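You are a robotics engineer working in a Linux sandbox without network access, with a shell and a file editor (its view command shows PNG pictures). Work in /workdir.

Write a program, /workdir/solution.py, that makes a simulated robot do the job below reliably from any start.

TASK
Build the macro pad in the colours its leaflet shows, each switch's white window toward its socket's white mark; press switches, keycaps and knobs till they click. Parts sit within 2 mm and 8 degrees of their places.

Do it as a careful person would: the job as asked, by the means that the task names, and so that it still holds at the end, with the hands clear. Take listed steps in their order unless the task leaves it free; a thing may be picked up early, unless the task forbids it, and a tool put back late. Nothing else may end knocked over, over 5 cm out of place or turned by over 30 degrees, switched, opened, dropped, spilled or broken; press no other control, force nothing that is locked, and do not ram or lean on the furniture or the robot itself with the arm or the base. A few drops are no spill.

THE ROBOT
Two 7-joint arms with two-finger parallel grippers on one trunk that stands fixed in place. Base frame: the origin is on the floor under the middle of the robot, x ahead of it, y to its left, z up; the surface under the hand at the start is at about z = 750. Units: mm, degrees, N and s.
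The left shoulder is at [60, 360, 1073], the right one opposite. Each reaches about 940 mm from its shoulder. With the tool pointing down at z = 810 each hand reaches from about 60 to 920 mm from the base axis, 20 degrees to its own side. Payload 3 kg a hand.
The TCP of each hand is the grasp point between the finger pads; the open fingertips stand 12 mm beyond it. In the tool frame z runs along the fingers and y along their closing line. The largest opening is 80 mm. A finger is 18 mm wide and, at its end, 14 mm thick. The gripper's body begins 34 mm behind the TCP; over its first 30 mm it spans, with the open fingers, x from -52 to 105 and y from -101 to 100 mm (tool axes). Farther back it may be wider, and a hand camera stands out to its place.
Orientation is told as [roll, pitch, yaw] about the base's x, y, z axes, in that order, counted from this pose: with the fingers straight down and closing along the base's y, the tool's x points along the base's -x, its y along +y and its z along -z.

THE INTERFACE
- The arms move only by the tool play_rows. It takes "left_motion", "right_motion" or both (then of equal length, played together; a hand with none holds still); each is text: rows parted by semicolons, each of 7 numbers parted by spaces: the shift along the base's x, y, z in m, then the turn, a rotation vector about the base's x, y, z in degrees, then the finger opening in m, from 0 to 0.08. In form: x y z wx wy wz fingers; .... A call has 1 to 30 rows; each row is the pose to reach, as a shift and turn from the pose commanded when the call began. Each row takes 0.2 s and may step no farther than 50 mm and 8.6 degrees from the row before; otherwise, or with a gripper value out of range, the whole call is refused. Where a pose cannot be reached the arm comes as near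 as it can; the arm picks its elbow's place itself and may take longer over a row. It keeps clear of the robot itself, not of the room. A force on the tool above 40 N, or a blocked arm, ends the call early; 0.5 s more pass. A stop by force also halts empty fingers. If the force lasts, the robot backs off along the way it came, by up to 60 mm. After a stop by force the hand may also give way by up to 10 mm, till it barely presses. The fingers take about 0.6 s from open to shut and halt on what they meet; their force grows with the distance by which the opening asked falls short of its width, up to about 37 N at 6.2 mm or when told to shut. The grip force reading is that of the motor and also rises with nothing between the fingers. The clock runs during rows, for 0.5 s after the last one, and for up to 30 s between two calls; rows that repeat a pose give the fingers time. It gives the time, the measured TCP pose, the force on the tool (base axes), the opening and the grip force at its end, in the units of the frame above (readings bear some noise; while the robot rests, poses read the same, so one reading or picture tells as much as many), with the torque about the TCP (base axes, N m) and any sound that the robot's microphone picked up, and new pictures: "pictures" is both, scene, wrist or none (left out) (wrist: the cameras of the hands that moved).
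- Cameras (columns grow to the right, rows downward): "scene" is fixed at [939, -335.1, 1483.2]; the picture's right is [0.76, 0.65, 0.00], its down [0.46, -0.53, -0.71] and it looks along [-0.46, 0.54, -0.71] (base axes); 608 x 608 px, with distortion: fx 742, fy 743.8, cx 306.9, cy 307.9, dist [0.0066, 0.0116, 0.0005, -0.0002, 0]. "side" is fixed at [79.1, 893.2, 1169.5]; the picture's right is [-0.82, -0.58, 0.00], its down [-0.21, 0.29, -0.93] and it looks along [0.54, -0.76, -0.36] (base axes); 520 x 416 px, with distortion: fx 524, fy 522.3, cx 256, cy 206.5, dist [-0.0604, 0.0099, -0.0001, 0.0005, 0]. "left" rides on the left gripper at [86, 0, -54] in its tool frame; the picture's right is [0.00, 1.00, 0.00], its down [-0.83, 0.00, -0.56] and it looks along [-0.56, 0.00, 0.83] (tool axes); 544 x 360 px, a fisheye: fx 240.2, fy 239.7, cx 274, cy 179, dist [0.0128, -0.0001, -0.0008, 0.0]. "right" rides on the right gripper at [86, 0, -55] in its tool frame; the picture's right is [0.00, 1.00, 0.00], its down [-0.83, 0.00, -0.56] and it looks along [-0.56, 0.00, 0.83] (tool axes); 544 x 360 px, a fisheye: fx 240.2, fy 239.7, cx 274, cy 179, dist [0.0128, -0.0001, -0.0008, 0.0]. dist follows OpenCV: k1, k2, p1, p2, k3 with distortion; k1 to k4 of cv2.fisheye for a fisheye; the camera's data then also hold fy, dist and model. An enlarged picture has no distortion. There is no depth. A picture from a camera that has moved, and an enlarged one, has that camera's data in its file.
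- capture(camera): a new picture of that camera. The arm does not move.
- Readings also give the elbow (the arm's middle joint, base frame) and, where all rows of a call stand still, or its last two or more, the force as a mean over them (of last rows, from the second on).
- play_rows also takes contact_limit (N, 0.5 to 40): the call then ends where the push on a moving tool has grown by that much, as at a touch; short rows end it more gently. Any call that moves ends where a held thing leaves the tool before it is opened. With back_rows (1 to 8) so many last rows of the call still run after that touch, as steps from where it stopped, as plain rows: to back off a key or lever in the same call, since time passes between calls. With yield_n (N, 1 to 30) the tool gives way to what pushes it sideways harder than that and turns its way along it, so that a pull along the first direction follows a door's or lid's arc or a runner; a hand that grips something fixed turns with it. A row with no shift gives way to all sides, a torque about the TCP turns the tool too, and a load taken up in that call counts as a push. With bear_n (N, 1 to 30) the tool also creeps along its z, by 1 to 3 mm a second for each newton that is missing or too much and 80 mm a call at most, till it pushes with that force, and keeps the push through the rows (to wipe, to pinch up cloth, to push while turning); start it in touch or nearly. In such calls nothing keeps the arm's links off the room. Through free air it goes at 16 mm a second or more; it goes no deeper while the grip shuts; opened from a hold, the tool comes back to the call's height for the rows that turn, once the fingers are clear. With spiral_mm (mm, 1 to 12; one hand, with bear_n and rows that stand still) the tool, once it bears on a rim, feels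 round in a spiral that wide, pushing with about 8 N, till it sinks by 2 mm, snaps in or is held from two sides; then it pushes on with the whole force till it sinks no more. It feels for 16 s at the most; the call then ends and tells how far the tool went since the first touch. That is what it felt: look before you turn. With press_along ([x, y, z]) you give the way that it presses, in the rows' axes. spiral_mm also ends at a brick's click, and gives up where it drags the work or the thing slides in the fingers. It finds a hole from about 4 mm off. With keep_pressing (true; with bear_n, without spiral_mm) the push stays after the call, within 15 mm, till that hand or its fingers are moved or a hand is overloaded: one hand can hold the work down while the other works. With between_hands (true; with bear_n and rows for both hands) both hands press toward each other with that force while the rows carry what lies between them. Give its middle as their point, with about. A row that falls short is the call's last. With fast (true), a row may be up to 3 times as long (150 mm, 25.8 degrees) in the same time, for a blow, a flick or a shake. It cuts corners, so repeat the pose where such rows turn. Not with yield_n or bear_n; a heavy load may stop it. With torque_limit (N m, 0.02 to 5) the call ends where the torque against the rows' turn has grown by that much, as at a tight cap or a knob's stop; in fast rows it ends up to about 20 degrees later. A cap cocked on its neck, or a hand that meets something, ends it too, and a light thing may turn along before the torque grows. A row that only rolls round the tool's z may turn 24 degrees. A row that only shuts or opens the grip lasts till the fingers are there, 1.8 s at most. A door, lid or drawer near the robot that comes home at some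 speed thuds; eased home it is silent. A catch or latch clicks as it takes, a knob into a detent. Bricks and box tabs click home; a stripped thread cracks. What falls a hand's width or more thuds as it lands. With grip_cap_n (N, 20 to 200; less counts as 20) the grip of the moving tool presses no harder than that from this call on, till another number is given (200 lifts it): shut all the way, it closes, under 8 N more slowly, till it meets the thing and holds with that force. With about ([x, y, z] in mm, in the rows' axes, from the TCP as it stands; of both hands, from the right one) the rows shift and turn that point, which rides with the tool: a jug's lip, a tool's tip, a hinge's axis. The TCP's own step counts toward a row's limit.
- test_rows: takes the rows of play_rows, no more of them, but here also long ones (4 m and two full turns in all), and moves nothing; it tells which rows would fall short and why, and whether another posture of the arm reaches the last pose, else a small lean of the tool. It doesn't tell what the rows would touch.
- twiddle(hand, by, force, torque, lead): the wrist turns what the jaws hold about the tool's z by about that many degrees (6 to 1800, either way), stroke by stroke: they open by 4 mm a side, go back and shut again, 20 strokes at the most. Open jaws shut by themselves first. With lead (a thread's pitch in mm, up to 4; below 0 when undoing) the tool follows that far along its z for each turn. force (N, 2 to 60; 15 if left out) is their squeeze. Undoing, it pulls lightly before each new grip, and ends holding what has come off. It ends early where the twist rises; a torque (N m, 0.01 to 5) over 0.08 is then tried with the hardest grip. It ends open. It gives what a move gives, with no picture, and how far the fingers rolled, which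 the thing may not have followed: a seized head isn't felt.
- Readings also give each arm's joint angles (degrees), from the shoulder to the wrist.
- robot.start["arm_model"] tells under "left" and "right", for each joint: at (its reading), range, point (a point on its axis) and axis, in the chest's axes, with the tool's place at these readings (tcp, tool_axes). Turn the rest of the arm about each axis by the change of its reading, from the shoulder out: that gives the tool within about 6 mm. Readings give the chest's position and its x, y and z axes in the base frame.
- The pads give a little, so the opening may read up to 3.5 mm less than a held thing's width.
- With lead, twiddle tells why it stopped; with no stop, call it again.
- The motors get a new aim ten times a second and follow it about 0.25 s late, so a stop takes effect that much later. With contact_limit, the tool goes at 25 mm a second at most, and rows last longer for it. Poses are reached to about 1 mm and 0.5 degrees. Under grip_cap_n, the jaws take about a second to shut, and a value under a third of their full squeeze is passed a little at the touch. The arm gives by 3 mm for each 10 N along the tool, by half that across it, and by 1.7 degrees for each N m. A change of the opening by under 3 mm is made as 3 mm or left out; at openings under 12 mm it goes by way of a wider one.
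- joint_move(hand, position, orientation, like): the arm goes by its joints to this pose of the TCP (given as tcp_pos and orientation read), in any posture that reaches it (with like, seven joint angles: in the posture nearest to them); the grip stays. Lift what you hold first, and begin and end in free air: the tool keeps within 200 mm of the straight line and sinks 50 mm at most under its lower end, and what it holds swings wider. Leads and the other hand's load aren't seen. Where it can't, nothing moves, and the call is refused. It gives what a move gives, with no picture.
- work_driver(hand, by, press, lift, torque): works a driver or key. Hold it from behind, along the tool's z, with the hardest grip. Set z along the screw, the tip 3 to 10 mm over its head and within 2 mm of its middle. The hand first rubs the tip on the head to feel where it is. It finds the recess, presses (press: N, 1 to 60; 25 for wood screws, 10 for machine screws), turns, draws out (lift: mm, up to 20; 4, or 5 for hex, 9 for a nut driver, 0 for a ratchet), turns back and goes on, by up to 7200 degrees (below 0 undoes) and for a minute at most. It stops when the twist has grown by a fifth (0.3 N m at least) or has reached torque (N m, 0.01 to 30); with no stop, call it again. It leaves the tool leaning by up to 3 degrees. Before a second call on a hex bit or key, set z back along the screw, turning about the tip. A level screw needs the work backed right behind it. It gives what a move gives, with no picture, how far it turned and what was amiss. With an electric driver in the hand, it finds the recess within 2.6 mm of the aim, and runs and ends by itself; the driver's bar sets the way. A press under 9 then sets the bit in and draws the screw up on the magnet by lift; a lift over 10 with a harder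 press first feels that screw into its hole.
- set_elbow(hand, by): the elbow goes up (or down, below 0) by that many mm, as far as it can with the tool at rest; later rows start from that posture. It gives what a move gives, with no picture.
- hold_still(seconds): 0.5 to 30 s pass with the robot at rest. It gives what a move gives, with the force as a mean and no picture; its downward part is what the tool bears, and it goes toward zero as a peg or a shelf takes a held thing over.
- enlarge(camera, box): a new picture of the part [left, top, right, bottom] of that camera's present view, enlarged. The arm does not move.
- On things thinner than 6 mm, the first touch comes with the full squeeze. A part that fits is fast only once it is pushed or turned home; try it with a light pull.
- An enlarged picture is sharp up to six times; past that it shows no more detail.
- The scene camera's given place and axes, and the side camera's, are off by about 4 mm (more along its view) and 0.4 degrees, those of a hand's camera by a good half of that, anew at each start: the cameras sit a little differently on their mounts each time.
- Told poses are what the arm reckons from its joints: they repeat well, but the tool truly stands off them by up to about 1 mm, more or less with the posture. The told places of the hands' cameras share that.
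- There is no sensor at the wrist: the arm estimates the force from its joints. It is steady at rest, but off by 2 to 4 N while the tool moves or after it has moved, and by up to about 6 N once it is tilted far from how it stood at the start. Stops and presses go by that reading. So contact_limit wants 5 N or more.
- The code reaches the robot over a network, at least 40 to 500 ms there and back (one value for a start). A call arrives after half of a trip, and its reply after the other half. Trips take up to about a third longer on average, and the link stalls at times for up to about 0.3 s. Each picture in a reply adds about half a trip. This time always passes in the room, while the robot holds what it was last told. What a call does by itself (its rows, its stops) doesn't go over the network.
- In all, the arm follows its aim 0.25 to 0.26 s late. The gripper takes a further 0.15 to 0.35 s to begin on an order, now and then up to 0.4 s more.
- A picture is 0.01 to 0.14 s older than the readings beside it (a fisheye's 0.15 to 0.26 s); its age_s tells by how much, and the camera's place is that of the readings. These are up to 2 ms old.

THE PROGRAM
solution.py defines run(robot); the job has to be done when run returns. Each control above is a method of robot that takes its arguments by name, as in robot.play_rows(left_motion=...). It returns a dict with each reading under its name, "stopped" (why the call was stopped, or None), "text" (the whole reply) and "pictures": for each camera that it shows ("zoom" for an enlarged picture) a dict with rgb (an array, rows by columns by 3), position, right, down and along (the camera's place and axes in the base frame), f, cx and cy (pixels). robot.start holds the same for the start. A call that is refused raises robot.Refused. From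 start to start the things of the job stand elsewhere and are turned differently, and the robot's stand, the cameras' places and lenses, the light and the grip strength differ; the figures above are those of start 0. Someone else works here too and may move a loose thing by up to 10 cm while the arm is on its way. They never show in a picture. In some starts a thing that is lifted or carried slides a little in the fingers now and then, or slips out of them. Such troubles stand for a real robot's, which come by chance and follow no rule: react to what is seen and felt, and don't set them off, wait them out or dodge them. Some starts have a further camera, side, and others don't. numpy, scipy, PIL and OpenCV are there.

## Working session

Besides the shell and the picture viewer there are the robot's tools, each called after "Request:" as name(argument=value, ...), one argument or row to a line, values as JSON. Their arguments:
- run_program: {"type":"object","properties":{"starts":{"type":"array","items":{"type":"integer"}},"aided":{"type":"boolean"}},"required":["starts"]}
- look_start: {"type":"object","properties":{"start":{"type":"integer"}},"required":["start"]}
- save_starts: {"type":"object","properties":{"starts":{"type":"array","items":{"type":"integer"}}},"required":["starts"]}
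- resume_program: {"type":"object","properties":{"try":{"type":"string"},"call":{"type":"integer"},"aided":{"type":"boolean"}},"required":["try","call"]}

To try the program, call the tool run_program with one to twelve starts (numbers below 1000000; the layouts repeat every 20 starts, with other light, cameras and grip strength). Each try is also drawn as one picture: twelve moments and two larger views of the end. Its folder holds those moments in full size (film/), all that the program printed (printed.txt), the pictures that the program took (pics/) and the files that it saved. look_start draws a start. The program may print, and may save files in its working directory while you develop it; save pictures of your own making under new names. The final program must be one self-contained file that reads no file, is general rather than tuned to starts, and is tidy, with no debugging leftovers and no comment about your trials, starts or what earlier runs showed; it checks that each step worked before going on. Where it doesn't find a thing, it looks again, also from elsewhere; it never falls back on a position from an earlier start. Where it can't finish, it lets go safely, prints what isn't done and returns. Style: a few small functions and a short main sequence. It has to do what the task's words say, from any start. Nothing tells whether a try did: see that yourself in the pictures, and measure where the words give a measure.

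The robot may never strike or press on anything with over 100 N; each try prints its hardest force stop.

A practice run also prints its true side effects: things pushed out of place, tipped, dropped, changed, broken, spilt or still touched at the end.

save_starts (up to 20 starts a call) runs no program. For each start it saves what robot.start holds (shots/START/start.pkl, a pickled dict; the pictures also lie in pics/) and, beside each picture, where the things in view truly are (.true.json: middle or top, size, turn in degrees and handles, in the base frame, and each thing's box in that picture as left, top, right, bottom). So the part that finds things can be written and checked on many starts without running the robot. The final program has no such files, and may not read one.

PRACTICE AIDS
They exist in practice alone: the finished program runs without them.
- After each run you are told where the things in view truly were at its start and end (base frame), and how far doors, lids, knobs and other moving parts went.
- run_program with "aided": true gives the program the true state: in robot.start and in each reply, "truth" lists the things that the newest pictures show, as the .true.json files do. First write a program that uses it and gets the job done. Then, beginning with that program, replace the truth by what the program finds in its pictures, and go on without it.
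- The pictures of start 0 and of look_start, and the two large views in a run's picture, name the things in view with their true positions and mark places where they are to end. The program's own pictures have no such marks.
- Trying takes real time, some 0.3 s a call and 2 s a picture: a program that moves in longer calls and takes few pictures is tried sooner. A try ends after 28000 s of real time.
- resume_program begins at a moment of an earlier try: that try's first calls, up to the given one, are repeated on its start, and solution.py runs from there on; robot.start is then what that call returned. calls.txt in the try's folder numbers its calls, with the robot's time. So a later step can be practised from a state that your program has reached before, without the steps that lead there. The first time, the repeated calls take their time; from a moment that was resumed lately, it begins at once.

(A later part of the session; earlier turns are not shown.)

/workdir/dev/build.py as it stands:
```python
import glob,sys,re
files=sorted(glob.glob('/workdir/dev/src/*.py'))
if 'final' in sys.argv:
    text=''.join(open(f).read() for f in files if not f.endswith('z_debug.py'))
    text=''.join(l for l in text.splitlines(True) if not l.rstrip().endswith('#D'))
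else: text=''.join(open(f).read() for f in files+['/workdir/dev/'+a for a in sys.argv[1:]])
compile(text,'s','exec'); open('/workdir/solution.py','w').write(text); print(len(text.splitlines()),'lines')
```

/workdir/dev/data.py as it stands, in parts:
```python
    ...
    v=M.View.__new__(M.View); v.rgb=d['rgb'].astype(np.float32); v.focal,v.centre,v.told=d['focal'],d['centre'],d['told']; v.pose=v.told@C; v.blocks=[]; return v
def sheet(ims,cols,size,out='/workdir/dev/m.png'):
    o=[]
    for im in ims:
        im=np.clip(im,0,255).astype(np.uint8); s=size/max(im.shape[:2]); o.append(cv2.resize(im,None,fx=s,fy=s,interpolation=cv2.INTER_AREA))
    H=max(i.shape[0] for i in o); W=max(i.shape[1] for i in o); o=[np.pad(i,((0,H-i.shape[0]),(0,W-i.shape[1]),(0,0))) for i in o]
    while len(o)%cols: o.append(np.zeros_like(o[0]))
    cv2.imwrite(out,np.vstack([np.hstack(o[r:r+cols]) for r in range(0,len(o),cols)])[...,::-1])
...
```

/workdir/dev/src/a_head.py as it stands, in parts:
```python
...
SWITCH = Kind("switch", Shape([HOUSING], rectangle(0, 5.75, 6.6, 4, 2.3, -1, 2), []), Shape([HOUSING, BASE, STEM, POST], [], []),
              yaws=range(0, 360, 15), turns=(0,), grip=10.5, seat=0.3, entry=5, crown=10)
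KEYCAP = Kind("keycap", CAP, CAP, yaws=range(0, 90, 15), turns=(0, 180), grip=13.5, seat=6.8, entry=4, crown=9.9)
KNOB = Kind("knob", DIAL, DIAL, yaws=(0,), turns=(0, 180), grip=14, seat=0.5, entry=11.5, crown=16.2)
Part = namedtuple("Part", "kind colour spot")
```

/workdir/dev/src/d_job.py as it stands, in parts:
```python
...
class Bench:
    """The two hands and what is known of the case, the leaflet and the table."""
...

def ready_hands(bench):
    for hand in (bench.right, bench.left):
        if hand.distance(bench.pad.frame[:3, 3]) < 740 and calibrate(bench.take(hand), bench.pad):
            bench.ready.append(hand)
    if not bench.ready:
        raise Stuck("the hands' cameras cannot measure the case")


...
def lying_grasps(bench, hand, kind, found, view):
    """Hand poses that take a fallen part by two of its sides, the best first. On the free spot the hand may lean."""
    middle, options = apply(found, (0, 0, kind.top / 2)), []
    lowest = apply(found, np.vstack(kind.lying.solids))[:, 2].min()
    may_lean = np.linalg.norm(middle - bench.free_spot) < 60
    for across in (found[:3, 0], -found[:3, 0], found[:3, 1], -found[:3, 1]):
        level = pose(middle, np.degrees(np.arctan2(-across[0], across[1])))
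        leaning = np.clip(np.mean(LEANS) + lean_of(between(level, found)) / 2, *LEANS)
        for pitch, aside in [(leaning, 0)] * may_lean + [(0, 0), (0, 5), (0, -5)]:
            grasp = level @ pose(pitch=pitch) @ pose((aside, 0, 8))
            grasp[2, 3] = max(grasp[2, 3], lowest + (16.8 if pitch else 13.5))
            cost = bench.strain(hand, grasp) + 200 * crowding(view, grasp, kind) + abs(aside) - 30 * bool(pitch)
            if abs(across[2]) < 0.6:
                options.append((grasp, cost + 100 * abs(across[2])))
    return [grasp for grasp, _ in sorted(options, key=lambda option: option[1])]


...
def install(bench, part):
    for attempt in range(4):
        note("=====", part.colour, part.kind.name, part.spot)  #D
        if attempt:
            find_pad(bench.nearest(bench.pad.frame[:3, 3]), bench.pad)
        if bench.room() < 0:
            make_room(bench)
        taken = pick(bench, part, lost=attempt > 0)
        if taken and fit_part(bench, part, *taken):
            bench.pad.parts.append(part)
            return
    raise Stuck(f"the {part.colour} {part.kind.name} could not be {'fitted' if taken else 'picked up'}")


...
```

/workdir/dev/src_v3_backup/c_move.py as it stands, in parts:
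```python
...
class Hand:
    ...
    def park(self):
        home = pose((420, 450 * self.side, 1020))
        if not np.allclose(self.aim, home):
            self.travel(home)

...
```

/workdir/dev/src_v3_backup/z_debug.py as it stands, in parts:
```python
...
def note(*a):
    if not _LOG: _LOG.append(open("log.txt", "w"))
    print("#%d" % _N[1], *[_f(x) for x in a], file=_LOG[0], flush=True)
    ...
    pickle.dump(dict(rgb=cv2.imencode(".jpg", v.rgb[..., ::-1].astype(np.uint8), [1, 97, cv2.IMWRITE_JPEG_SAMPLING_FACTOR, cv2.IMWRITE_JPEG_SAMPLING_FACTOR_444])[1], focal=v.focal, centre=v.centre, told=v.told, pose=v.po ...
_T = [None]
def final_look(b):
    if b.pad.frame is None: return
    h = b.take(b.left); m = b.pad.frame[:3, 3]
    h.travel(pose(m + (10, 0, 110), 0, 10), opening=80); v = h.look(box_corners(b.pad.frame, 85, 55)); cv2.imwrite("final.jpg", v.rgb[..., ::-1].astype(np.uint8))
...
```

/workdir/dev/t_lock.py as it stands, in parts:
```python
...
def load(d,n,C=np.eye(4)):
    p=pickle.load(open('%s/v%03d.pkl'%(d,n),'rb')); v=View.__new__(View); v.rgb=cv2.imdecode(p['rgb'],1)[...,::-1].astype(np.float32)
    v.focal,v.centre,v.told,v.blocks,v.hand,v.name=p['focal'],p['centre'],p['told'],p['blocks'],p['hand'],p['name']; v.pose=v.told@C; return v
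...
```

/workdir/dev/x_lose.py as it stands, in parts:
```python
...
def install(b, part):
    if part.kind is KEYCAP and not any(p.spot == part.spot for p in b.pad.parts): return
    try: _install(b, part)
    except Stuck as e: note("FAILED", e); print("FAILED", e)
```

Request:
run_program(
  starts=[1,3,7,10],
  aided=true,
)

```text
start 1: the program crashed; ended at 81 s after 48 calls; force stops 0; side effects: none; picture: runs/019_start1/film.png
truly, at the start (base frame, mm): macro pad case middle [513.0, 109.0, 767.0], turned 112.0 degrees; red key switch middle [571.0, 430.0, 788.0], turned -90.0 degrees; white keycap middle [519.0, -86.0, 779.0], turned -90.0 degrees; red key switch middle [519.0, 380.0, 788.0], turned -90.0 degrees; yellow keycap middle [571.0, -135.0, 779.0], turned -90.0 degrees; red key switch middle [571.0, 330.0, 788.0], turned -90.0 degrees; orange keycap middle [519.0, -184.0, 779.0], turned -90.0 degrees; red key switch middle [519.0, 280.0, 788.0], turned -90.0 degrees; pink keycap middle [571.0, -37.0, 779.0], turned -90.0 degrees; blue key switch middle [519.0, 430.0, 788.0], turned -90.0 degrees; green keycap middle [571.0, -184.0, 779.0], turned -90.0 degrees; blue key switch middle [571.0, 380.0, 788.0], turned -90.0 degrees; teal keycap middle [519.0, -37.0, 779.0], turned -90.0 degrees; blue key switch middle [519.0, 330.0, 788.0], turned -90.0 degrees; purple keycap middle [571.0, -86.0, 779.0], turned -90.0 degrees; blue key switch middle [571.0, 280.0, 788.0], turned -90.0 degrees
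truly, at the end (base frame, mm): macro pad case middle [457.0, 99.0, 767.0], turned 114.0 degrees; red key switch middle [571.0, 430.0, 788.0], turned -90.0 degrees; white keycap middle [519.0, -86.0, 779.0], turned -90.0 degrees; red key switch middle [520.0, 380.0, 788.0], turned -90.0 degrees; yellow keycap middle [571.0, -135.0, 779.0], turned -90.0 degrees; red key switch middle [571.0, 330.0, 788.0], turned -90.0 degrees; orange keycap middle [519.0, -184.0, 779.0], turned -90.0 degrees; red key switch middle [519.0, 280.0, 788.0], turned -90.0 degrees; pink keycap middle [571.0, -37.0, 779.0], turned -90.0 degrees; blue key switch middle [519.0, 430.0, 788.0], turned -90.0 degrees; green keycap middle [571.0, -184.0, 779.0], turned -90.0 degrees; blue key switch middle [571.0, 380.0, 788.0], turned -90.0 degrees; teal keycap middle [519.0, -37.0, 779.0], turned -90.0 degrees; blue key switch middle [519.0, 330.0, 788.0], turned -90.0 degrees; purple keycap middle [571.0, -86.0, 779.0], turned -90.0 degrees; blue key switch middle [571.0, 280.0, 788.0], turned -90.0 degrees
Traceback (most recent call last):
  File "solution.py", line 985, in run
    _T.append(robot.start.get('truth') or []); _run(Proxy())
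                                               ~~~~^^^^^^^^^
  File "solution.py", line 930, in run
    install(bench, part)
    ~~~~~~~^^^^^^^^^^^^^
  File "solution.py", line 1005, in install
    try: _install(b, part)
         ~~~~~~~~^^^^^^^^^
  File "solution.py", line 917, in install
    if taken and fit_part(bench, part, *taken):
                 ~~~~~~~~^^^^^^^^^^^^^^^^^^^^^
  File "solution.py", line 903, in fit_part
    return insert(bench, hand, part, held) and (press(hand, bench.pad, part) or sits(hand, bench.pad, part))
           ~~~~~~^^^^^^^^^^^^^^^^^^^^^^^^^
  File "solution.py", line 992, in insert
    if part in _done or (_done.add(part), R.random())[1] > _P[part.kind.name]: return _insert(b, h, part, held)
       ^^^^^^^^^^^^^
TypeError: unhashable type: 'list'

start 3: the program crashed; ended at 67 s after 40 calls; force stops 0; side effects: none; picture: runs/019_start3/film.png
truly, at the start (base frame, mm): macro pad case middle [580.0, 100.0, 767.0], turned 79.0 degrees; red key switch middle [621.0, 430.0, 788.0], turned -90.0 degrees; white keycap middle [575.0, -104.0, 779.0], turned -89.0 degrees; red key switch middle [569.0, 380.0, 788.0], turned -90.0 degrees; yellow keycap middle [627.0, -153.0, 779.0], turned -89.0 degrees; red key switch middle [621.0, 330.0, 788.0], turned -90.0 degrees; orange keycap middle [576.0, -202.0, 779.0], turned -89.0 degrees; red key switch middle [569.0, 280.0, 788.0], turned -90.0 degrees; pink keycap middle [626.0, -55.0, 779.0], turned -89.0 degrees; blue key switch middle [569.0, 430.0, 788.0], turned -90.0 degrees; green keycap middle [628.0, -202.0, 779.0], turned -89.0 degrees; blue key switch middle [621.0, 380.0, 788.0], turned -90.0 degrees; teal keycap middle [574.0, -55.0, 779.0],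 turned -89.0 degrees; blue key switch middle [569.0, 330.0, 788.0], turned -90.0 degrees; purple keycap middle [627.0, -104.0, 779.0], turned -89.0 degrees; blue key switch middle [621.0, 280.0, 788.0], turned -90.0 degrees
truly, at the end (base frame, mm): macro pad case middle [580.0, 100.0, 767.0], turned 79.0 degrees; red key switch middle [621.0, 430.0, 788.0], turned -90.0 degrees; white keycap middle [575.0, -104.0, 779.0], turned -89.0 degrees; red key switch middle [569.0, 380.0, 788.0], turned -90.0 degrees; yellow keycap middle [627.0, -153.0, 779.0], turned -89.0 degrees; red key switch middle [621.0, 330.0, 788.0], turned -90.0 degrees; orange keycap middle [576.0, -202.0, 779.0], turned -89.0 degrees; red key switch middle [569.0, 280.0, 788.0], turned -90.0 degrees; pink keycap middle [626.0, -55.0, 779.0], turned -89.0 degrees; blue key switch middle [569.0, 430.0, 788.0], turned -90.0 degrees; green keycap middle [628.0, -202.0, 779.0], turned -89.0 degrees; blue key switch middle [621.0, 380.0, 788.0], turned -90.0 degrees; teal keycap middle [574.0, -55.0, 779.0], turned -89.0 degrees; blue key switch middle [569.0, 330.0, 788.0], turned -90.0 degrees; purple keycap middle [627.0, -104.0, 779.0], turned -89.0 degrees; blue key switch middle [621.0, 280.0, 788.0], turned -90.0 degrees
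Traceback (most recent call last):
  File "solution.py", line 985, in run
    _T.append(robot.start.get('truth') or []); _run(Proxy())
                                               ~~~~^^^^^^^^^
  File "solution.py", line 930, in run
    install(bench, part)
    ~~~~~~~^^^^^^^^^^^^^
  File "solution.py", line 1005, in install
    try: _install(b, part)
         ~~~~~~~~^^^^^^^^^
  File "solution.py", line 917, in install
    if taken and fit_part(bench, part, *taken):
                 ~~~~~~~~^^^^^^^^^^^^^^^^^^^^^
  File "solution.py", line 903, in fit_part
    return insert(bench, hand, part, held) and (press(hand, bench.pad, part) or sits(hand, bench.pad, part))
           ~~~~~~^^^^^^^^^^^^^^^^^^^^^^^^^
  File "solution.py", line 992, in insert
    if part in _done or (_done.add(part), R.random())[1] > _P[part.kind.name]: return _insert(b, h, part, held)
       ^^^^^^^^^^^^^
TypeError: unhashable type: 'list'

start 7: the program crashed; ended at 96 s after 50 calls; force stops 0; side effects: none; picture: runs/019_start7/film.png
truly, at the start (base frame, mm): macro pad case middle [507.0, 134.0, 767.0], turned -37.0 degrees; red key switch middle [571.0, 430.0, 788.0], turned -90.0 degrees; white keycap middle [519.0, -86.0, 779.0], turned -90.0 degrees; red key switch middle [519.0, 380.0, 788.0], turned -90.0 degrees; yellow keycap middle [571.0, -135.0, 779.0], turned -90.0 degrees; red key switch middle [571.0, 330.0, 788.0], turned -90.0 degrees; orange keycap middle [519.0, -184.0, 779.0], turned -90.0 degrees; red key switch middle [519.0, 280.0, 788.0], turned -90.0 degrees; pink keycap middle [571.0, -37.0, 779.0], turned -90.0 degrees; blue key switch middle [519.0, 430.0, 788.0], turned -90.0 degrees; green keycap middle [571.0, -184.0, 779.0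], turned -90.0 degrees; blue key switch middle [571.0, 380.0, 788.0], turned -90.0 degrees; teal keycap middle [519.0, -37.0, 779.0], turned -90.0 degrees; blue key switch middle [519.0, 330.0, 788.0], turned -90.0 degrees; purple keycap middle [571.0, -86.0, 779.0], turned -90.0 degrees; blue key switch middle [571.0, 280.0, 788.0], turned -90.0 degrees
truly, at the end (base frame, mm): macro pad case middle [415.0, 147.0, 767.0], turned -37.0 degrees; red key switch middle [571.0, 430.0, 788.0], turned -90.0 degrees; white keycap middle [519.0, -86.0, 779.0], turned -90.0 degrees; red key switch middle [519.0, 380.0, 788.0], turned -90.0 degrees; yellow keycap middle [571.0, -135.0, 779.0], turned -90.0 degrees; red key switch middle [571.0, 330.0, 788.0], turned -90.0 degrees; orange keycap middle [519.0, -184.0, 779.0], turned -90.0 degrees; red key switch middle [519.0, 280.0, 788.0], turned -90.0 degrees; pink keycap middle [571.0, -37.0, 779.0], turned -90.0 degrees; blue key switch middle [519.0, 430.0, 788.0], turned -90.0 degrees; green keycap middle [571.0, -184.0, 779.0], turned -90.0 degrees; blue key switch middle [571.0, 380.0, 788.0], turned -90.0 degrees; teal keycap middle [519.0, -37.0, 779.0], turned -90.0 degrees; blue key switch middle [519.0, 330.0, 788.0], turned -90.0 degrees; purple keycap middle [571.0, -86.0, 779.0], turned -90.0 degrees; blue key switch middle [571.0, 280.0, 788.0], turned -90.0 degrees
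Traceback (most recent call last):
  File "solution.py", line 985, in run
    _T.append(robot.start.get('truth') or []); _run(Proxy())
                                               ~~~~^^^^^^^^^
  File "solution.py", line 930, in run
    install(bench, part)
    ~~~~~~~^^^^^^^^^^^^^
  File "solution.py", line 1005, in install
    try: _install(b, part)
         ~~~~~~~~^^^^^^^^^
  File "solution.py", line 917, in install
    if taken and fit_part(bench, part, *taken):
                 ~~~~~~~~^^^^^^^^^^^^^^^^^^^^^
  File "solution.py", line 903, in fit_part
    return insert(bench, hand, part, held) and (press(hand, bench.pad, part) or sits(hand, bench.pad, part))
           ~~~~~~^^^^^^^^^^^^^^^^^^^^^^^^^
  File "solution.py", line 992, in insert
    if part in _done or (_done.add(part), R.random())[1] > _P[part.kind.name]: return _insert(b, h, part, held)
       ^^^^^^^^^^^^^
TypeError: unhashable type: 'list'

start 10: the program crashed; ended at 63 s after 38 calls; force stops 0; side effects: none; picture: runs/019_start10/film.png
truly, at the start (base frame, mm): macro pad case middle [462.0, 126.0, 767.0], turned -61.0 degrees; red key switch middle [572.0, 436.0, 788.0], turned -90.0 degrees; white keycap middle [519.0, -86.0, 779.0], turned -90.0 degrees; red key switch middle [520.0, 386.0, 788.0], turned -90.0 degrees; yellow keycap middle [571.0, -135.0, 779.0], turned -90.0 degrees; red key switch middle [571.0, 336.0, 788.0], turned -90.0 degrees; orange keycap middle [519.0, -184.0, 779.0], turned -90.0 degrees; red key switch middle [519.0, 286.0, 788.0], turned -90.0 degrees; pink keycap middle [571.0, -37.0, 779.0], turned -90.0 degrees; blue key switch middle [520.0, 436.0, 788.0], turned -90.0 degrees; green keycap middle [571.0, -184.0, 779.0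], turned -90.0 degrees; blue key switch middle [572.0, 386.0, 788.0], turned -90.0 degrees; teal keycap middle [519.0, -37.0, 779.0], turned -90.0 degrees; blue key switch middle [519.0, 336.0, 788.0], turned -90.0 degrees; purple keycap middle [571.0, -86.0, 779.0], turned -90.0 degrees; blue key switch middle [571.0, 286.0, 788.0], turned -90.0 degrees
truly, at the end (base frame, mm): macro pad case middle [462.0, 126.0, 767.0], turned -61.0 degrees; red key switch middle [572.0, 436.0, 788.0], turned -90.0 degrees; white keycap middle [519.0, -86.0, 779.0], turned -90.0 degrees; red key switch middle [520.0, 387.0, 788.0], turned -90.0 degrees; yellow keycap middle [571.0, -135.0, 779.0], turned -90.0 degrees; red key switch middle [571.0, 336.0, 788.0], turned -90.0 degrees; orange keycap middle [519.0, -184.0, 779.0], turned -90.0 degrees; red key switch middle [519.0, 286.0, 788.0], turned -90.0 degrees; pink keycap middle [571.0, -37.0, 779.0], turned -90.0 degrees; blue key switch middle [520.0, 436.0, 788.0], turned -90.0 degrees; green keycap middle [571.0, -184.0, 779.0], turned -90.0 degrees; blue key switch middle [572.0, 386.0, 788.0], turned -90.0 degrees; teal keycap middle [519.0, -37.0, 779.0], turned -90.0 degrees; blue key switch middle [519.0, 336.0, 788.0], turned -90.0 degrees; purple keycap middle [571.0, -86.0, 779.0], turned -90.0 degrees; blue key switch middle [571.0, 286.0, 788.0], turned -90.0 degrees
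Traceback (most recent call last):
  File "solution.py", line 985, in run
    _T.append(robot.start.get('truth') or []); _run(Proxy())
                                               ~~~~^^^^^^^^^
  File "solution.py", line 930, in run
    install(bench, part)
    ~~~~~~~^^^^^^^^^^^^^
  File "solution.py", line 1005, in install
    try: _install(b, part)
         ~~~~~~~~^^^^^^^^^
  File "solution.py", line 917, in install
    if taken and fit_part(bench, part, *taken):
                 ~~~~~~~~^^^^^^^^^^^^^^^^^^^^^
  File "solution.py", line 903, in fit_part
    return insert(bench, hand, part, held) and (press(hand, bench.pad, part) or sits(hand, bench.pad, part))
           ~~~~~~^^^^^^^^^^^^^^^^^^^^^^^^^
  File "solution.py", line 992, in insert
    if part in _done or (_done.add(part), R.random())[1] > _P[part.kind.name]: return _insert(b, h, part, held)
       ^^^^^^^^^^^^^
TypeError: unhashable type: 'list'
```

```bash
cd /workdir/dev && sed -i 's/if part in _done or (_done.add(part), R.random())/if (part.kind.name, part.spot) in _done or (_done.add((part.kind.name, part.spot)), R.random())/' x_lose.py && python build.py x_lose.py
```

```text
1006 lines
```

Request:
run_program(
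  starts=[1,3,7,10],
  aided=true,
)

```text
start 1: the program crashed; ended at 216 s after 134 calls; force stops 0; side effects: none; picture: runs/020_start1/film.png
truly, at the start (base frame, mm): macro pad case middle [513.0, 109.0, 767.0], turned 112.0 degrees; red key switch middle [571.0, 430.0, 788.0], turned -90.0 degrees; white keycap middle [519.0, -86.0, 779.0], turned -90.0 degrees; red key switch middle [519.0, 380.0, 788.0], turned -90.0 degrees; yellow keycap middle [571.0, -135.0, 779.0], turned -90.0 degrees; red key switch middle [571.0, 330.0, 788.0], turned -90.0 degrees; orange keycap middle [519.0, -184.0, 779.0], turned -90.0 degrees; red key switch middle [519.0, 280.0, 788.0], turned -90.0 degrees; pink keycap middle [571.0, -37.0, 779.0], turned -90.0 degrees; blue key switch middle [519.0, 430.0, 788.0], turned -90.0 degrees; green keycap middle [571.0, -184.0, 779.0], turned -90.0 degrees; blue key switch middle [571.0, 380.0, 788.0], turned -90.0 degrees; teal keycap middle [519.0, -37.0, 779.0], turned -90.0 degrees; blue key switch middle [519.0, 330.0, 788.0], turned -90.0 degrees; purple keycap middle [571.0, -86.0, 779.0], turned -90.0 degrees; blue key switch middle [571.0, 280.0, 788.0], turned -90.0 degrees
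truly, at the end (base frame, mm): macro pad case middle [513.0, 109.0, 767.0], turned 111.0 degrees; red key switch middle [499.0, 97.0, 774.0], turned 111.0 degrees; white keycap middle [519.0, -86.0, 779.0], turned -90.0 degrees; red key switch middle [518.0, 47.0, 774.0], turned 111.0 degrees; yellow keycap middle [571.0, -135.0, 779.0], turned -90.0 degrees; red key switch middle [508.0, 72.0, 774.0], turned 111.0 degrees; orange keycap middle [519.0, -184.0, 779.0], turned -90.0 degrees; red key switch middle [526.0, 217.0, 758.0], turned -115.0 degrees; pink keycap middle [571.0, -37.0, 779.0], turned -90.0 degrees; blue key switch middle [519.0, 430.0, 788.0], turned -90.0 degrees; green keycap middle [571.0, -184.0, 779.0], turned -90.0 degrees; blue key switch middle [571.0, 380.0, 788.0], turned -90.0 degrees; teal keycap middle [519.0, -37.0, 779.0], turned -90.0 degrees; blue key switch middle [519.0, 330.0, 788.0], turned -90.0 degrees; purple keycap middle [571.0, -86.0, 779.0], turned -90.0 degrees; blue key switch middle [571.0, 280.0, 788.0], turned -90.0 degrees
Traceback (most recent call last):
  File "solution.py", line 985, in run
    _T.append(robot.start.get('truth') or []); _run(Proxy())
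                                               ~~~~^^^^^^^^^
  File "solution.py", line 930, in run
    install(bench, part)
    ~~~~~~~^^^^^^^^^^^^^
  File "solution.py", line 1005, in install
    try: _install(b, part)
         ~~~~~~~~^^^^^^^^^
  File "solution.py", line 916, in install
    taken = pick(bench, part, lost=attempt > 0)
  File "solution.py", line 805, in pick
    if where == "trays" or not turn_up(bench, hand, part, point):
                               ~~~~~~~^^^^^^^^^^^^^^^^^^^^^^^^^^
  File "solution.py", line 1001, in turn_up
    try: return _turn_up(b, h, part, point)
                ~~~~~~~~^^^^^^^^^^^^^^^^^^^
  File "solution.py", line 780, in turn_up
    for grasp in lying_grasps(bench, hand, kind, found, views[0])[:5]:
                 ~~~~~~~~~~~~^^^^^^^^^^^^^^^^^^^^^^^^^^^^^^^^^^^^
  File "solution.py", line 759, in lying_grasps
    for pitch, aside in [(leaning, 0)] * may_lean + [(0, 0), (0, 5), (0, -5)]:
                        ~~~~~~~~~~~~~~~^~~~~~~~~~
TypeError: can't multiply sequence by non-int of type 'numpy.bool'

start 3: the program crashed; ended at 216 s after 132 calls; force stops 0; side effects: none; picture: runs/020_start3/film.png
truly, at the start (base frame, mm): macro pad case middle [580.0, 100.0, 767.0], turned 79.0 degrees; red key switch middle [621.0, 430.0, 788.0], turned -90.0 degrees; white keycap middle [575.0, -104.0, 779.0], turned -89.0 degrees; red key switch middle [569.0, 380.0, 788.0], turned -90.0 degrees; yellow keycap middle [627.0, -153.0, 779.0], turned -89.0 degrees; red key switch middle [621.0, 330.0, 788.0], turned -90.0 degrees; orange keycap middle [576.0, -202.0, 779.0], turned -89.0 degrees; red key switch middle [569.0, 280.0, 788.0], turned -90.0 degrees; pink keycap middle [626.0, -55.0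, 779.0], turned -89.0 degrees; blue key switch middle [569.0, 430.0, 788.0], turned -90.0 degrees; green keycap middle [628.0, -202.0, 779.0], turned -89.0 degrees; blue key switch middle [621.0, 380.0, 788.0], turned -90.0 degrees; teal keycap middle [574.0, -55.0, 779.0], turned -89.0 degrees; blue key switch middle [569.0, 330.0, 788.0], turned -90.0 degrees; purple keycap middle [627.0, -104.0, 779.0], turned -89.0 degrees; blue key switch middle [621.0, 280.0, 788.0], turned -90.0 degrees
truly, at the end (base frame, mm): macro pad case middle [580.0, 100.0, 767.0], turned 79.0 degrees; red key switch middle [551.0, 45.0, 774.0], turned 79.0 degrees; white keycap middle [575.0, -104.0, 779.0], turned -89.0 degrees; red key switch middle [556.0, 71.0, 774.0], turned 79.0 degrees; yellow keycap middle [627.0, -153.0, 779.0], turned -89.0 degrees; red key switch middle [612.0, 349.0, 790.0], turned 140.0 degrees; orange keycap middle [576.0, -202.0, 779.0], turned -89.0 degrees; red key switch middle [561.0, 98.0, 774.0], turned 79.0 degrees; pink keycap middle [626.0, -55.0, 779.0], turned -89.0 degrees; blue key switch middle [569.0, 430.0, 788.0], turned -90.0 degrees; green keycap middle [628.0, -202.0, 779.0], turned -89.0 degrees; blue key switch middle [621.0, 380.0, 788.0], turned -90.0 degrees; teal keycap middle [574.0, -55.0, 779.0], turned -89.0 degrees; blue key switch middle [569.0, 330.0, 788.0], turned -90.0 degrees; purple keycap middle [627.0, -104.0, 779.0], turned -89.0 degrees; blue key switch middle [621.0, 280.0, 788.0], turned -90.0 degrees
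Traceback (most recent call last):
  File "solution.py", line 985, in run
    _T.append(robot.start.get('truth') or []); _run(Proxy())
                                               ~~~~^^^^^^^^^
  File "solution.py", line 930, in run
    install(bench, part)
    ~~~~~~~^^^^^^^^^^^^^
  File "solution.py", line 1005, in install
    try: _install(b, part)
         ~~~~~~~~^^^^^^^^^
  File "solution.py", line 916, in install
    taken = pick(bench, part, lost=attempt > 0)
  File "solution.py", line 805, in pick
    if where == "trays" or not turn_up(bench, hand, part, point):
                               ~~~~~~~^^^^^^^^^^^^^^^^^^^^^^^^^^
  File "solution.py", line 1001, in turn_up
    try: return _turn_up(b, h, part, point)
                ~~~~~~~~^^^^^^^^^^^^^^^^^^^
  File "solution.py", line 780, in turn_up
    for grasp in lying_grasps(bench, hand, kind, found, views[0])[:5]:
                 ~~~~~~~~~~~~^^^^^^^^^^^^^^^^^^^^^^^^^^^^^^^^^^^^
  File "solution.py", line 759, in lying_grasps
    for pitch, aside in [(leaning, 0)] * may_lean + [(0, 0), (0, 5), (0, -5)]:
                        ~~~~~~~~~~~~~~~^~~~~~~~~~
TypeError: can't multiply sequence by non-int of type 'numpy.bool'

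start 7: the program crashed; ended at 228 s after 126 calls; force stops 0; side effects: none; picture: runs/020_start7/film.png
truly, at the start (base frame, mm): macro pad case middle [507.0, 134.0, 767.0], turned -37.0 degrees; red key switch middle [571.0, 430.0, 788.0], turned -90.0 degrees; white keycap middle [519.0, -86.0, 779.0], turned -90.0 degrees; red key switch middle [519.0, 380.0, 788.0], turned -90.0 degrees; yellow keycap middle [571.0, -135.0, 779.0], turned -90.0 degrees; red key switch middle [571.0, 330.0, 788.0], turned -90.0 degrees; orange keycap middle [519.0, -184.0, 779.0], turned -90.0 degrees; red key switch middle [519.0, 280.0, 788.0], turned -90.0 degrees; pink keycap middle [571.0, -37.0, 779.0], turned -90.0 degrees; blue key switch middle [519.0, 430.0, 788.0], turned -90.0 degrees; green keycap middle [571.0, -184.0, 779.0], turned -90.0 degrees; blue key switch middle [571.0, 380.0, 788.0], turned -90.0 degrees; teal keycap middle [519.0, -37.0, 779.0], turned -90.0 degrees; blue key switch middle [519.0, 330.0, 788.0], turned -90.0 degrees; purple keycap middle [571.0, -86.0, 779.0], turned -90.0 degrees; blue key switch middle [571.0, 280.0, 788.0], turned -90.0 degrees
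truly, at the end (base frame, mm): macro pad case middle [507.0, 134.0, 767.0], turned -37.0 degrees; red key switch middle [491.0, 168.0, 774.0], turned -37.0 degrees; white keycap middle [519.0, -86.0, 779.0], turned -90.0 degrees; red key switch middle [490.0, 360.0, 788.0], turned -91.0 degrees; yellow keycap middle [571.0, -135.0, 779.0], turned -90.0 degrees; red key switch middle [470.0, 184.0, 774.0], turned -37.0 degrees; orange keycap middle [519.0, -184.0, 779.0], turned -90.0 degrees; red key switch middle [572.0, 198.0, 758.0], turned 37.0 degrees; pink keycap middle [571.0, -37.0, 779.0], turned -90.0 degrees; blue key switch middle [519.0, 430.0, 788.0], turned -90.0 degrees; green keycap middle [571.0, -184.0, 779.0], turned -90.0 degrees; blue key switch middle [571.0, 380.0, 788.0], turned -90.0 degrees; teal keycap middle [519.0, -37.0, 779.0], turned -90.0 degrees; blue key switch middle [519.0, 330.0, 788.0], turned -90.0 degrees; purple keycap middle [571.0, -86.0, 779.0], turned -90.0 degrees; blue key switch middle [571.0, 280.0, 788.0], turned -90.0 degrees
Traceback (most recent call last):
  File "solution.py", line 985, in run
    _T.append(robot.start.get('truth') or []); _run(Proxy())
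                                               ~~~~^^^^^^^^^
  File "solution.py", line 930, in run
    install(bench, part)
    ~~~~~~~^^^^^^^^^^^^^
  File "solution.py", line 1005, in install
    try: _install(b, part)
         ~~~~~~~~^^^^^^^^^
  File "solution.py", line 916, in install
    taken = pick(bench, part, lost=attempt > 0)
  File "solution.py", line 805, in pick
    if where == "trays" or not turn_up(bench, hand, part, point):
                               ~~~~~~~^^^^^^^^^^^^^^^^^^^^^^^^^^
  File "solution.py", line 1001, in turn_up
    try: return _turn_up(b, h, part, point)
                ~~~~~~~~^^^^^^^^^^^^^^^^^^^
  File "solution.py", line 780, in turn_up
    for grasp in lying_grasps(bench, hand, kind, found, views[0])[:5]:
                 ~~~~~~~~~~~~^^^^^^^^^^^^^^^^^^^^^^^^^^^^^^^^^^^^
  File "solution.py", line 759, in lying_grasps
    for pitch, aside in [(leaning, 0)] * may_lean + [(0, 0), (0, 5), (0, -5)]:
                        ~~~~~~~~~~~~~~~^~~~~~~~~~
TypeError: can't multiply sequence by non-int of type 'numpy.bool'

start 10: the program crashed; ended at 197 s after 133 calls; force stops 0; side effects: none; picture: runs/020_start10/film.png
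truly, at the start (base frame, mm): macro pad case middle [462.0, 126.0, 767.0], turned -61.0 degrees; red key switch middle [572.0, 436.0, 788.0], turned -90.0 degrees; white keycap middle [519.0, -86.0, 779.0], turned -90.0 degrees; red key switch middle [520.0, 386.0, 788.0], turned -90.0 degrees; yellow keycap middle [571.0, -135.0, 779.0], turned -90.0 degrees; red key switch middle [571.0, 336.0, 788.0], turned -90.0 degrees; orange keycap middle [519.0, -184.0, 779.0], turned -90.0 degrees; red key switch middle [519.0, 286.0, 788.0], turned -90.0 degrees; pink keycap middle [571.0, -37.0, 779.0], turned -90.0 degrees; blue key switch middle [520.0, 436.0, 788.0], turned -90.0 degrees; green keycap middle [571.0, -184.0, 779.0], turned -90.0 degrees; blue key switch middle [572.0, 386.0, 788.0], turned -90.0 degrees; teal keycap middle [519.0, -37.0, 779.0], turned -90.0 degrees; blue key switch middle [519.0, 336.0, 788.0], turned -90.0 degrees; purple keycap middle [571.0, -86.0, 779.0], turned -90.0 degrees; blue key switch middle [571.0, 286.0, 788.0], turned -90.0 degrees
truly, at the end (base frame, mm): macro pad case middle [462.0, 127.0, 767.0], turned -61.0 degrees; red key switch middle [462.0, 164.0, 774.0], turned -61.0 degrees; white keycap middle [519.0, -86.0, 779.0], turned -90.0 degrees; red key switch middle [449.0, 188.0, 774.0], turned -61.0 degrees; yellow keycap middle [571.0, -135.0, 779.0], turned -90.0 degrees; red key switch middle [475.0, 140.0, 774.0], turned -61.0 degrees; orange keycap middle [519.0, -184.0, 779.0], turned -90.0 degrees; red key switch middle [510.0, 295.0, 789.0], turned -104.0 degrees; pink keycap middle [571.0, -37.0, 779.0], turned -90.0 degrees; blue key switch middle [520.0, 436.0, 788.0], turned -90.0 degrees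; green keycap middle [571.0, -184.0, 779.0], turned -90.0 degrees; blue key switch middle [572.0, 386.0, 788.0], turned -90.0 degrees; teal keycap middle [519.0, -37.0, 779.0], turned -90.0 degrees; blue key switch middle [519.0, 336.0, 788.0], turned -90.0 degrees; purple keycap middle [571.0, -86.0, 779.0], turned -90.0 degrees; blue key switch middle [571.0, 286.0, 788.0], turned -90.0 degrees
Traceback (most recent call last):
  File "solution.py", line 985, in run
    _T.append(robot.start.get('truth') or []); _run(Proxy())
                                               ~~~~^^^^^^^^^
  File "solution.py", line 930, in run
    install(bench, part)
    ~~~~~~~^^^^^^^^^^^^^
  File "solution.py", line 1005, in install
    try: _install(b, part)
         ~~~~~~~~^^^^^^^^^
  File "solution.py", line 916, in install
    taken = pick(bench, part, lost=attempt > 0)
  File "solution.py", line 805, in pick
    if where == "trays" or not turn_up(bench, hand, part, point):
                               ~~~~~~~^^^^^^^^^^^^^^^^^^^^^^^^^^
  File "solution.py", line 1001, in turn_up
    try: return _turn_up(b, h, part, point)
                ~~~~~~~~^^^^^^^^^^^^^^^^^^^
  File "solution.py", line 780, in turn_up
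    for grasp in lying_grasps(bench, hand, kind, found, views[0])[:5]:
                 ~~~~~~~~~~~~^^^^^^^^^^^^^^^^^^^^^^^^^^^^^^^^^^^^
  File "solution.py", line 759, in lying_grasps
    for pitch, aside in [(leaning, 0)] * may_lean + [(0, 0), (0, 5), (0, -5)]:
                        ~~~~~~~~~~~~~~~^~~~~~~~~~
TypeError: can't multiply sequence by non-int of type 'numpy.bool'
```

```bash
cd /workdir/dev && python - <<'EOF'
p='src/d_job.py'; s=open(p).read()
def rep(a,b):
    global s
    assert s.count(a)==1,a
    s=s.replace(a,b)
rep("    may_lean = np.linalg.norm(middle - bench.free_spot) < 60\n","    may_lean = bool(np.linalg.norm(middle - bench.free_spot) < 60)\n")
rep('''        note("=====", part.colour, part.kind.name, part.spot)  #D\n''','''        note("=====", part.colour, part.kind.name, part.spot); dump(bench, part, attempt)  #D\n''')
rep('''        ready_hands(bench)\n''','''        ready_hands(bench)\n        _ALL[:] = parts  #D\n''')
open(p,'w').write(s)
p='src/z_debug.py'; s=open(p).read()
rep("_T = [None]\n",'''_T = [None]; _ALL = []
def dump(b, part, attempt):
    plain = lambda p: (p.kind.name, str(p.colour), p.spot)
    pickle.dump(dict(frame=b.pad.frame, done=[plain(p) for p in b.pad.parts], todo=[plain(p) for p in _ALL[_ALL.index(part):]], all=[plain(p) for p in _ALL], sheet=b.sheet, free=b.free_spot, last=b.last_spot,
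                     ready=[h.name for h in b.ready], hands={h.name: (h.correction, h.white, h.opening, h.aim) for h in (b.left, b.right)}), open("s%03d.pkl" % _N[1], "wb"))
''')
open(p,'w').write(s)
open('resume.py','w').write('''import sys,pickle,glob,os,numpy as np
np.set_printoptions(precision=8,floatmode="maxprec")
d='/workdir/runs/'+sys.argv[1]; n=max(k for k in (int(f[-7:-4]) if f[-8]=='s' else int(f[-8:-4]) for f in glob.glob(d+'/s[0-9]*.pkl')) if k<=int(sys.argv[2])); S=pickle.load(open(d+'/s%03d.pkl'%n,'rb'))
count=int(sys.argv[3])
open('x_resume.py','w').write("""
from numpy import array, float32
_S = %r
def _run(robot):
    b = Bench(robot); K = dict(switch=SWITCH, keycap=KEYCAP, knob=KNOB); P = lambda L: [Part(K[k], c, s) for k, c, s in L]
    b.pad.frame, b.pad.parts, b.sheet, b.free_spot, b.last_spot = _S["frame"], P(_S["done"]), _S["sheet"], _S["free"], _S["last"]; _ALL[:] = P(_S["all"])
    b.ready = [getattr(b, n) for n in _S["ready"]]
    for h in (b.left, b.right): h.correction, h.white, h.opening, h.aim = _S["hands"][h.name]
    try:
        for part in P(_S["todo"])[:%d]: install(b, part); print("done", part.colour, part.kind.name)
    except Stuck as e: print("STUCK", e)
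    final_look(b); b.left.park(); b.right.park()
""" % (S,count))
os.system('python build.py x_resume.py '+' '.join(sys.argv[4:])); print('resume at call',n,S['todo'][0])
''')
EOF
python build.py x_lose.py; cd ..; python dev/stats.py 020 1200 | head -12; dev/lg.sh 020_start7 50 126 170 | grep -v "^#[0-9]*\. "
```

```text
1011 lines
020_start1 clicks 3 {22: 1, 14: 2} calls #134
     #87 LOSE red switch [505.4 158.4 826.8]; #87 AGAIN redsw; #126 rough redsw 0.46; #132 LYING [526.14 217.11 758.18|r175.5 p89.2 y150.1] 0.72 tilt 90.76; #134 TRUTH [('red key swit', [526.0, 217.0, 758.0], 90, -115.0)]
020_start3 clicks 3 {22: 2, 14: 1} calls #132
     #84 LOSE red switch [598.4 245.9 825.3]; #84 AGAIN redsw; #118 rough redsw 0.55; #124 rough redsw 0.54; #130 LYING [611.69 350.43 790.30|r-179.7 p34.1 y50.7] 0.78 tilt 145.87; #132 TRUTH [('red key swit', [612.0, 349.0, 790.0], 146, 140.0)]
020_start7 clicks 2 {22: 1, 14: 1} calls #126
     #37 LOSE red switch [504.4 321.1 824.9]; #37 AGAIN redsw; #80 LOSE red switch [496.  187.1 827.1]; #80 AGAIN redsw; #118 rough redsw 0.43; #124 LYING [571.36 197.61 758.03|r168.0 p89.4 y-155.5] 0.71 tilt 90.54; #126 TRUTH [('red key swit', [572.0, 198.0, 758.0], 90, 37.0)]
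020_start10 clicks 3 {22: 2, 14: 1} calls #133
     #64 touch redsw 3.1 (0.8 0.0); #111 LOSE red switch [504.1 202.6 826.6]; #111 AGAIN redsw; #119 rough redsw 0.50; #125 rough redsw 0.54; #131 LYING [510.56 296.52 790.10|r175.4 p88.0 y68.2] 0.75 tilt 92.02; #133 TRUTH [('red key swit', [510.0, 295.0, 789.0], 90, -104.0)]
find_pad q None 4 [0.95 0.95 0.96 0.97 0.97]
find_pad q switch 5 [0.94 0.94 0.95 0.95 0.95]
fine q switch 16 [0.75 0.78 0.83 0.88 0.89]
fine z switch 16 [786.32 786.35 786.73 787.12 787.32]
#51 held [-0.0 -0.04 -10.12|r0.1 p-0.0 y0.0] 14.8
#54 track [506.87 134.45 772.4|r0.0 p0.0 y-36.8] 0.82
#56 in hand [0.1 0.51 -0.14|r0.0 p0.4 y0.0] 0.84 14.8
#59 TOUCH switch 1.94 [-0.08 0.23 1.94|r-0.3 p0.1 y-0.4] 14.8
#63 PRESS switch 14 False 1.5
#64 PRESS switch 22 True -0.0
#65 ===== red switch (-33, 18)
#68 sightings red trays [(61, 517, 279), (49, 571, 431), (38, 468, 187), (12, 486, 359)]
#70 rough [519.57 280.42 785.73|r0.0 p0.0 y-90.2] 0.87
#70   option 0 83.24 0.38 57.87
#70   option 180 173.13 0.38 57.87
#73 fine [519.14 280.38 787.06|r0.0 p0.0 y-90.2] 0.83
#77 held [0.56 0.06 -10.44|r0.1 p-0.2 y-0.2] 14.8
#80 LOSE red switch [496.  187.1 827.1]
#80 ===== red switch (-33, 18)
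#82 find_pad [506.39 134.0 772.42|r0.0 p0.0 y-37.1] 0.94
#84 sightings red case [(35, 468, 182), (24, 563, 193)]
#86 sightings red trays [(66, 571, 431), (45, 467, 186), (36, 562, 203), (15, 485, 360)]
#88 rough [571.44 430.32 785.72|r0.0 p0.0 y-90.2] 0.91
#88   option 0 104.63 0.48 100.0
#88   option 180 163.04 0.48 78.34
#91 fine [571.2 430.29 786.79|r0.0 p0.0 y-90.4] 0.8
#96 held [0.31 -0.08 -10.81|r0.1 p-0.0 y0.0] 14.8
#99 track [506.51 134.35 772.59|r0.0 p0.0 y-37.2] 0.86
#101 in hand [0.2 0.4 0.17|r-0.0 p0.5 y-0.0] 0.81 14.8
#103 TOUCH switch 1.26 [0.24 0.08 1.26|r0.1 p0.2 y0.2] 14.8
#107 PRESS switch 14 True 0.81
#108 ===== red switch (-6, 18)
#110 sightings red trays []
#112 sightings red trays [(32, 567, 192), (15, 471, 180), (13, 492, 164)]
#114 sightings red anywhere []
#116 sightings red anywhere [(31, 567, 192), (15, 471, 180), (13, 492, 164)]
#118 rough [575.58 197.58 746.61|r0.0 p0.0 y-143.4] 0.43
#124 LYING [571.36 197.61 758.03|r168.0 p89.4 y-155.5] 0.71 tilt 90.54
#126 free [2.22 0.45 0.   0.   4.08 1.1  0.   0.   4.29 1.1 ]
#126 TRUTH [('red key swit', [572.0, 198.0, 758.0], 90, 37.0)]
```

```bash
cd /workdir/dev && cat > vw.py <<'EOF'
import sys,pickle,cv2,numpy as np
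# vw.py RUN size n1 n2 ... -> m.png
ims=[]
for n in sys.argv[3:]:
    im=cv2.imdecode(pickle.load(open('/workdir/runs/%s/v%03d.pkl'%(sys.argv[1],int(n)),'rb'))['rgb'],1); s=int(sys.argv[2])/max(im.shape[:2])
    im=cv2.resize(im,None,fx=s,fy=s,interpolation=cv2.INTER_AREA); c=np.zeros((int(sys.argv[2]),)*2+(3,),np.uint8); c[:im.shape[0],:im.shape[1]]=im[:len(c),:len(c)]; cv2.putText(c,n,(5,15),0,.5,(0,255,255)); ims.append(c)
k=max(1,1300//int(sys.argv[2])); k=min(k,len(ims)); ims+=[ims[0]*0]*(-len(ims)%k)
cv2.imwrite('/workdir/dev/m.png',np.vstack([np.hstack(ims[i:i+k]) for i in range(0,len(ims),k)]))
EOF
python vw.py 020_start7 640 110 116
```

```text
(no output)
```

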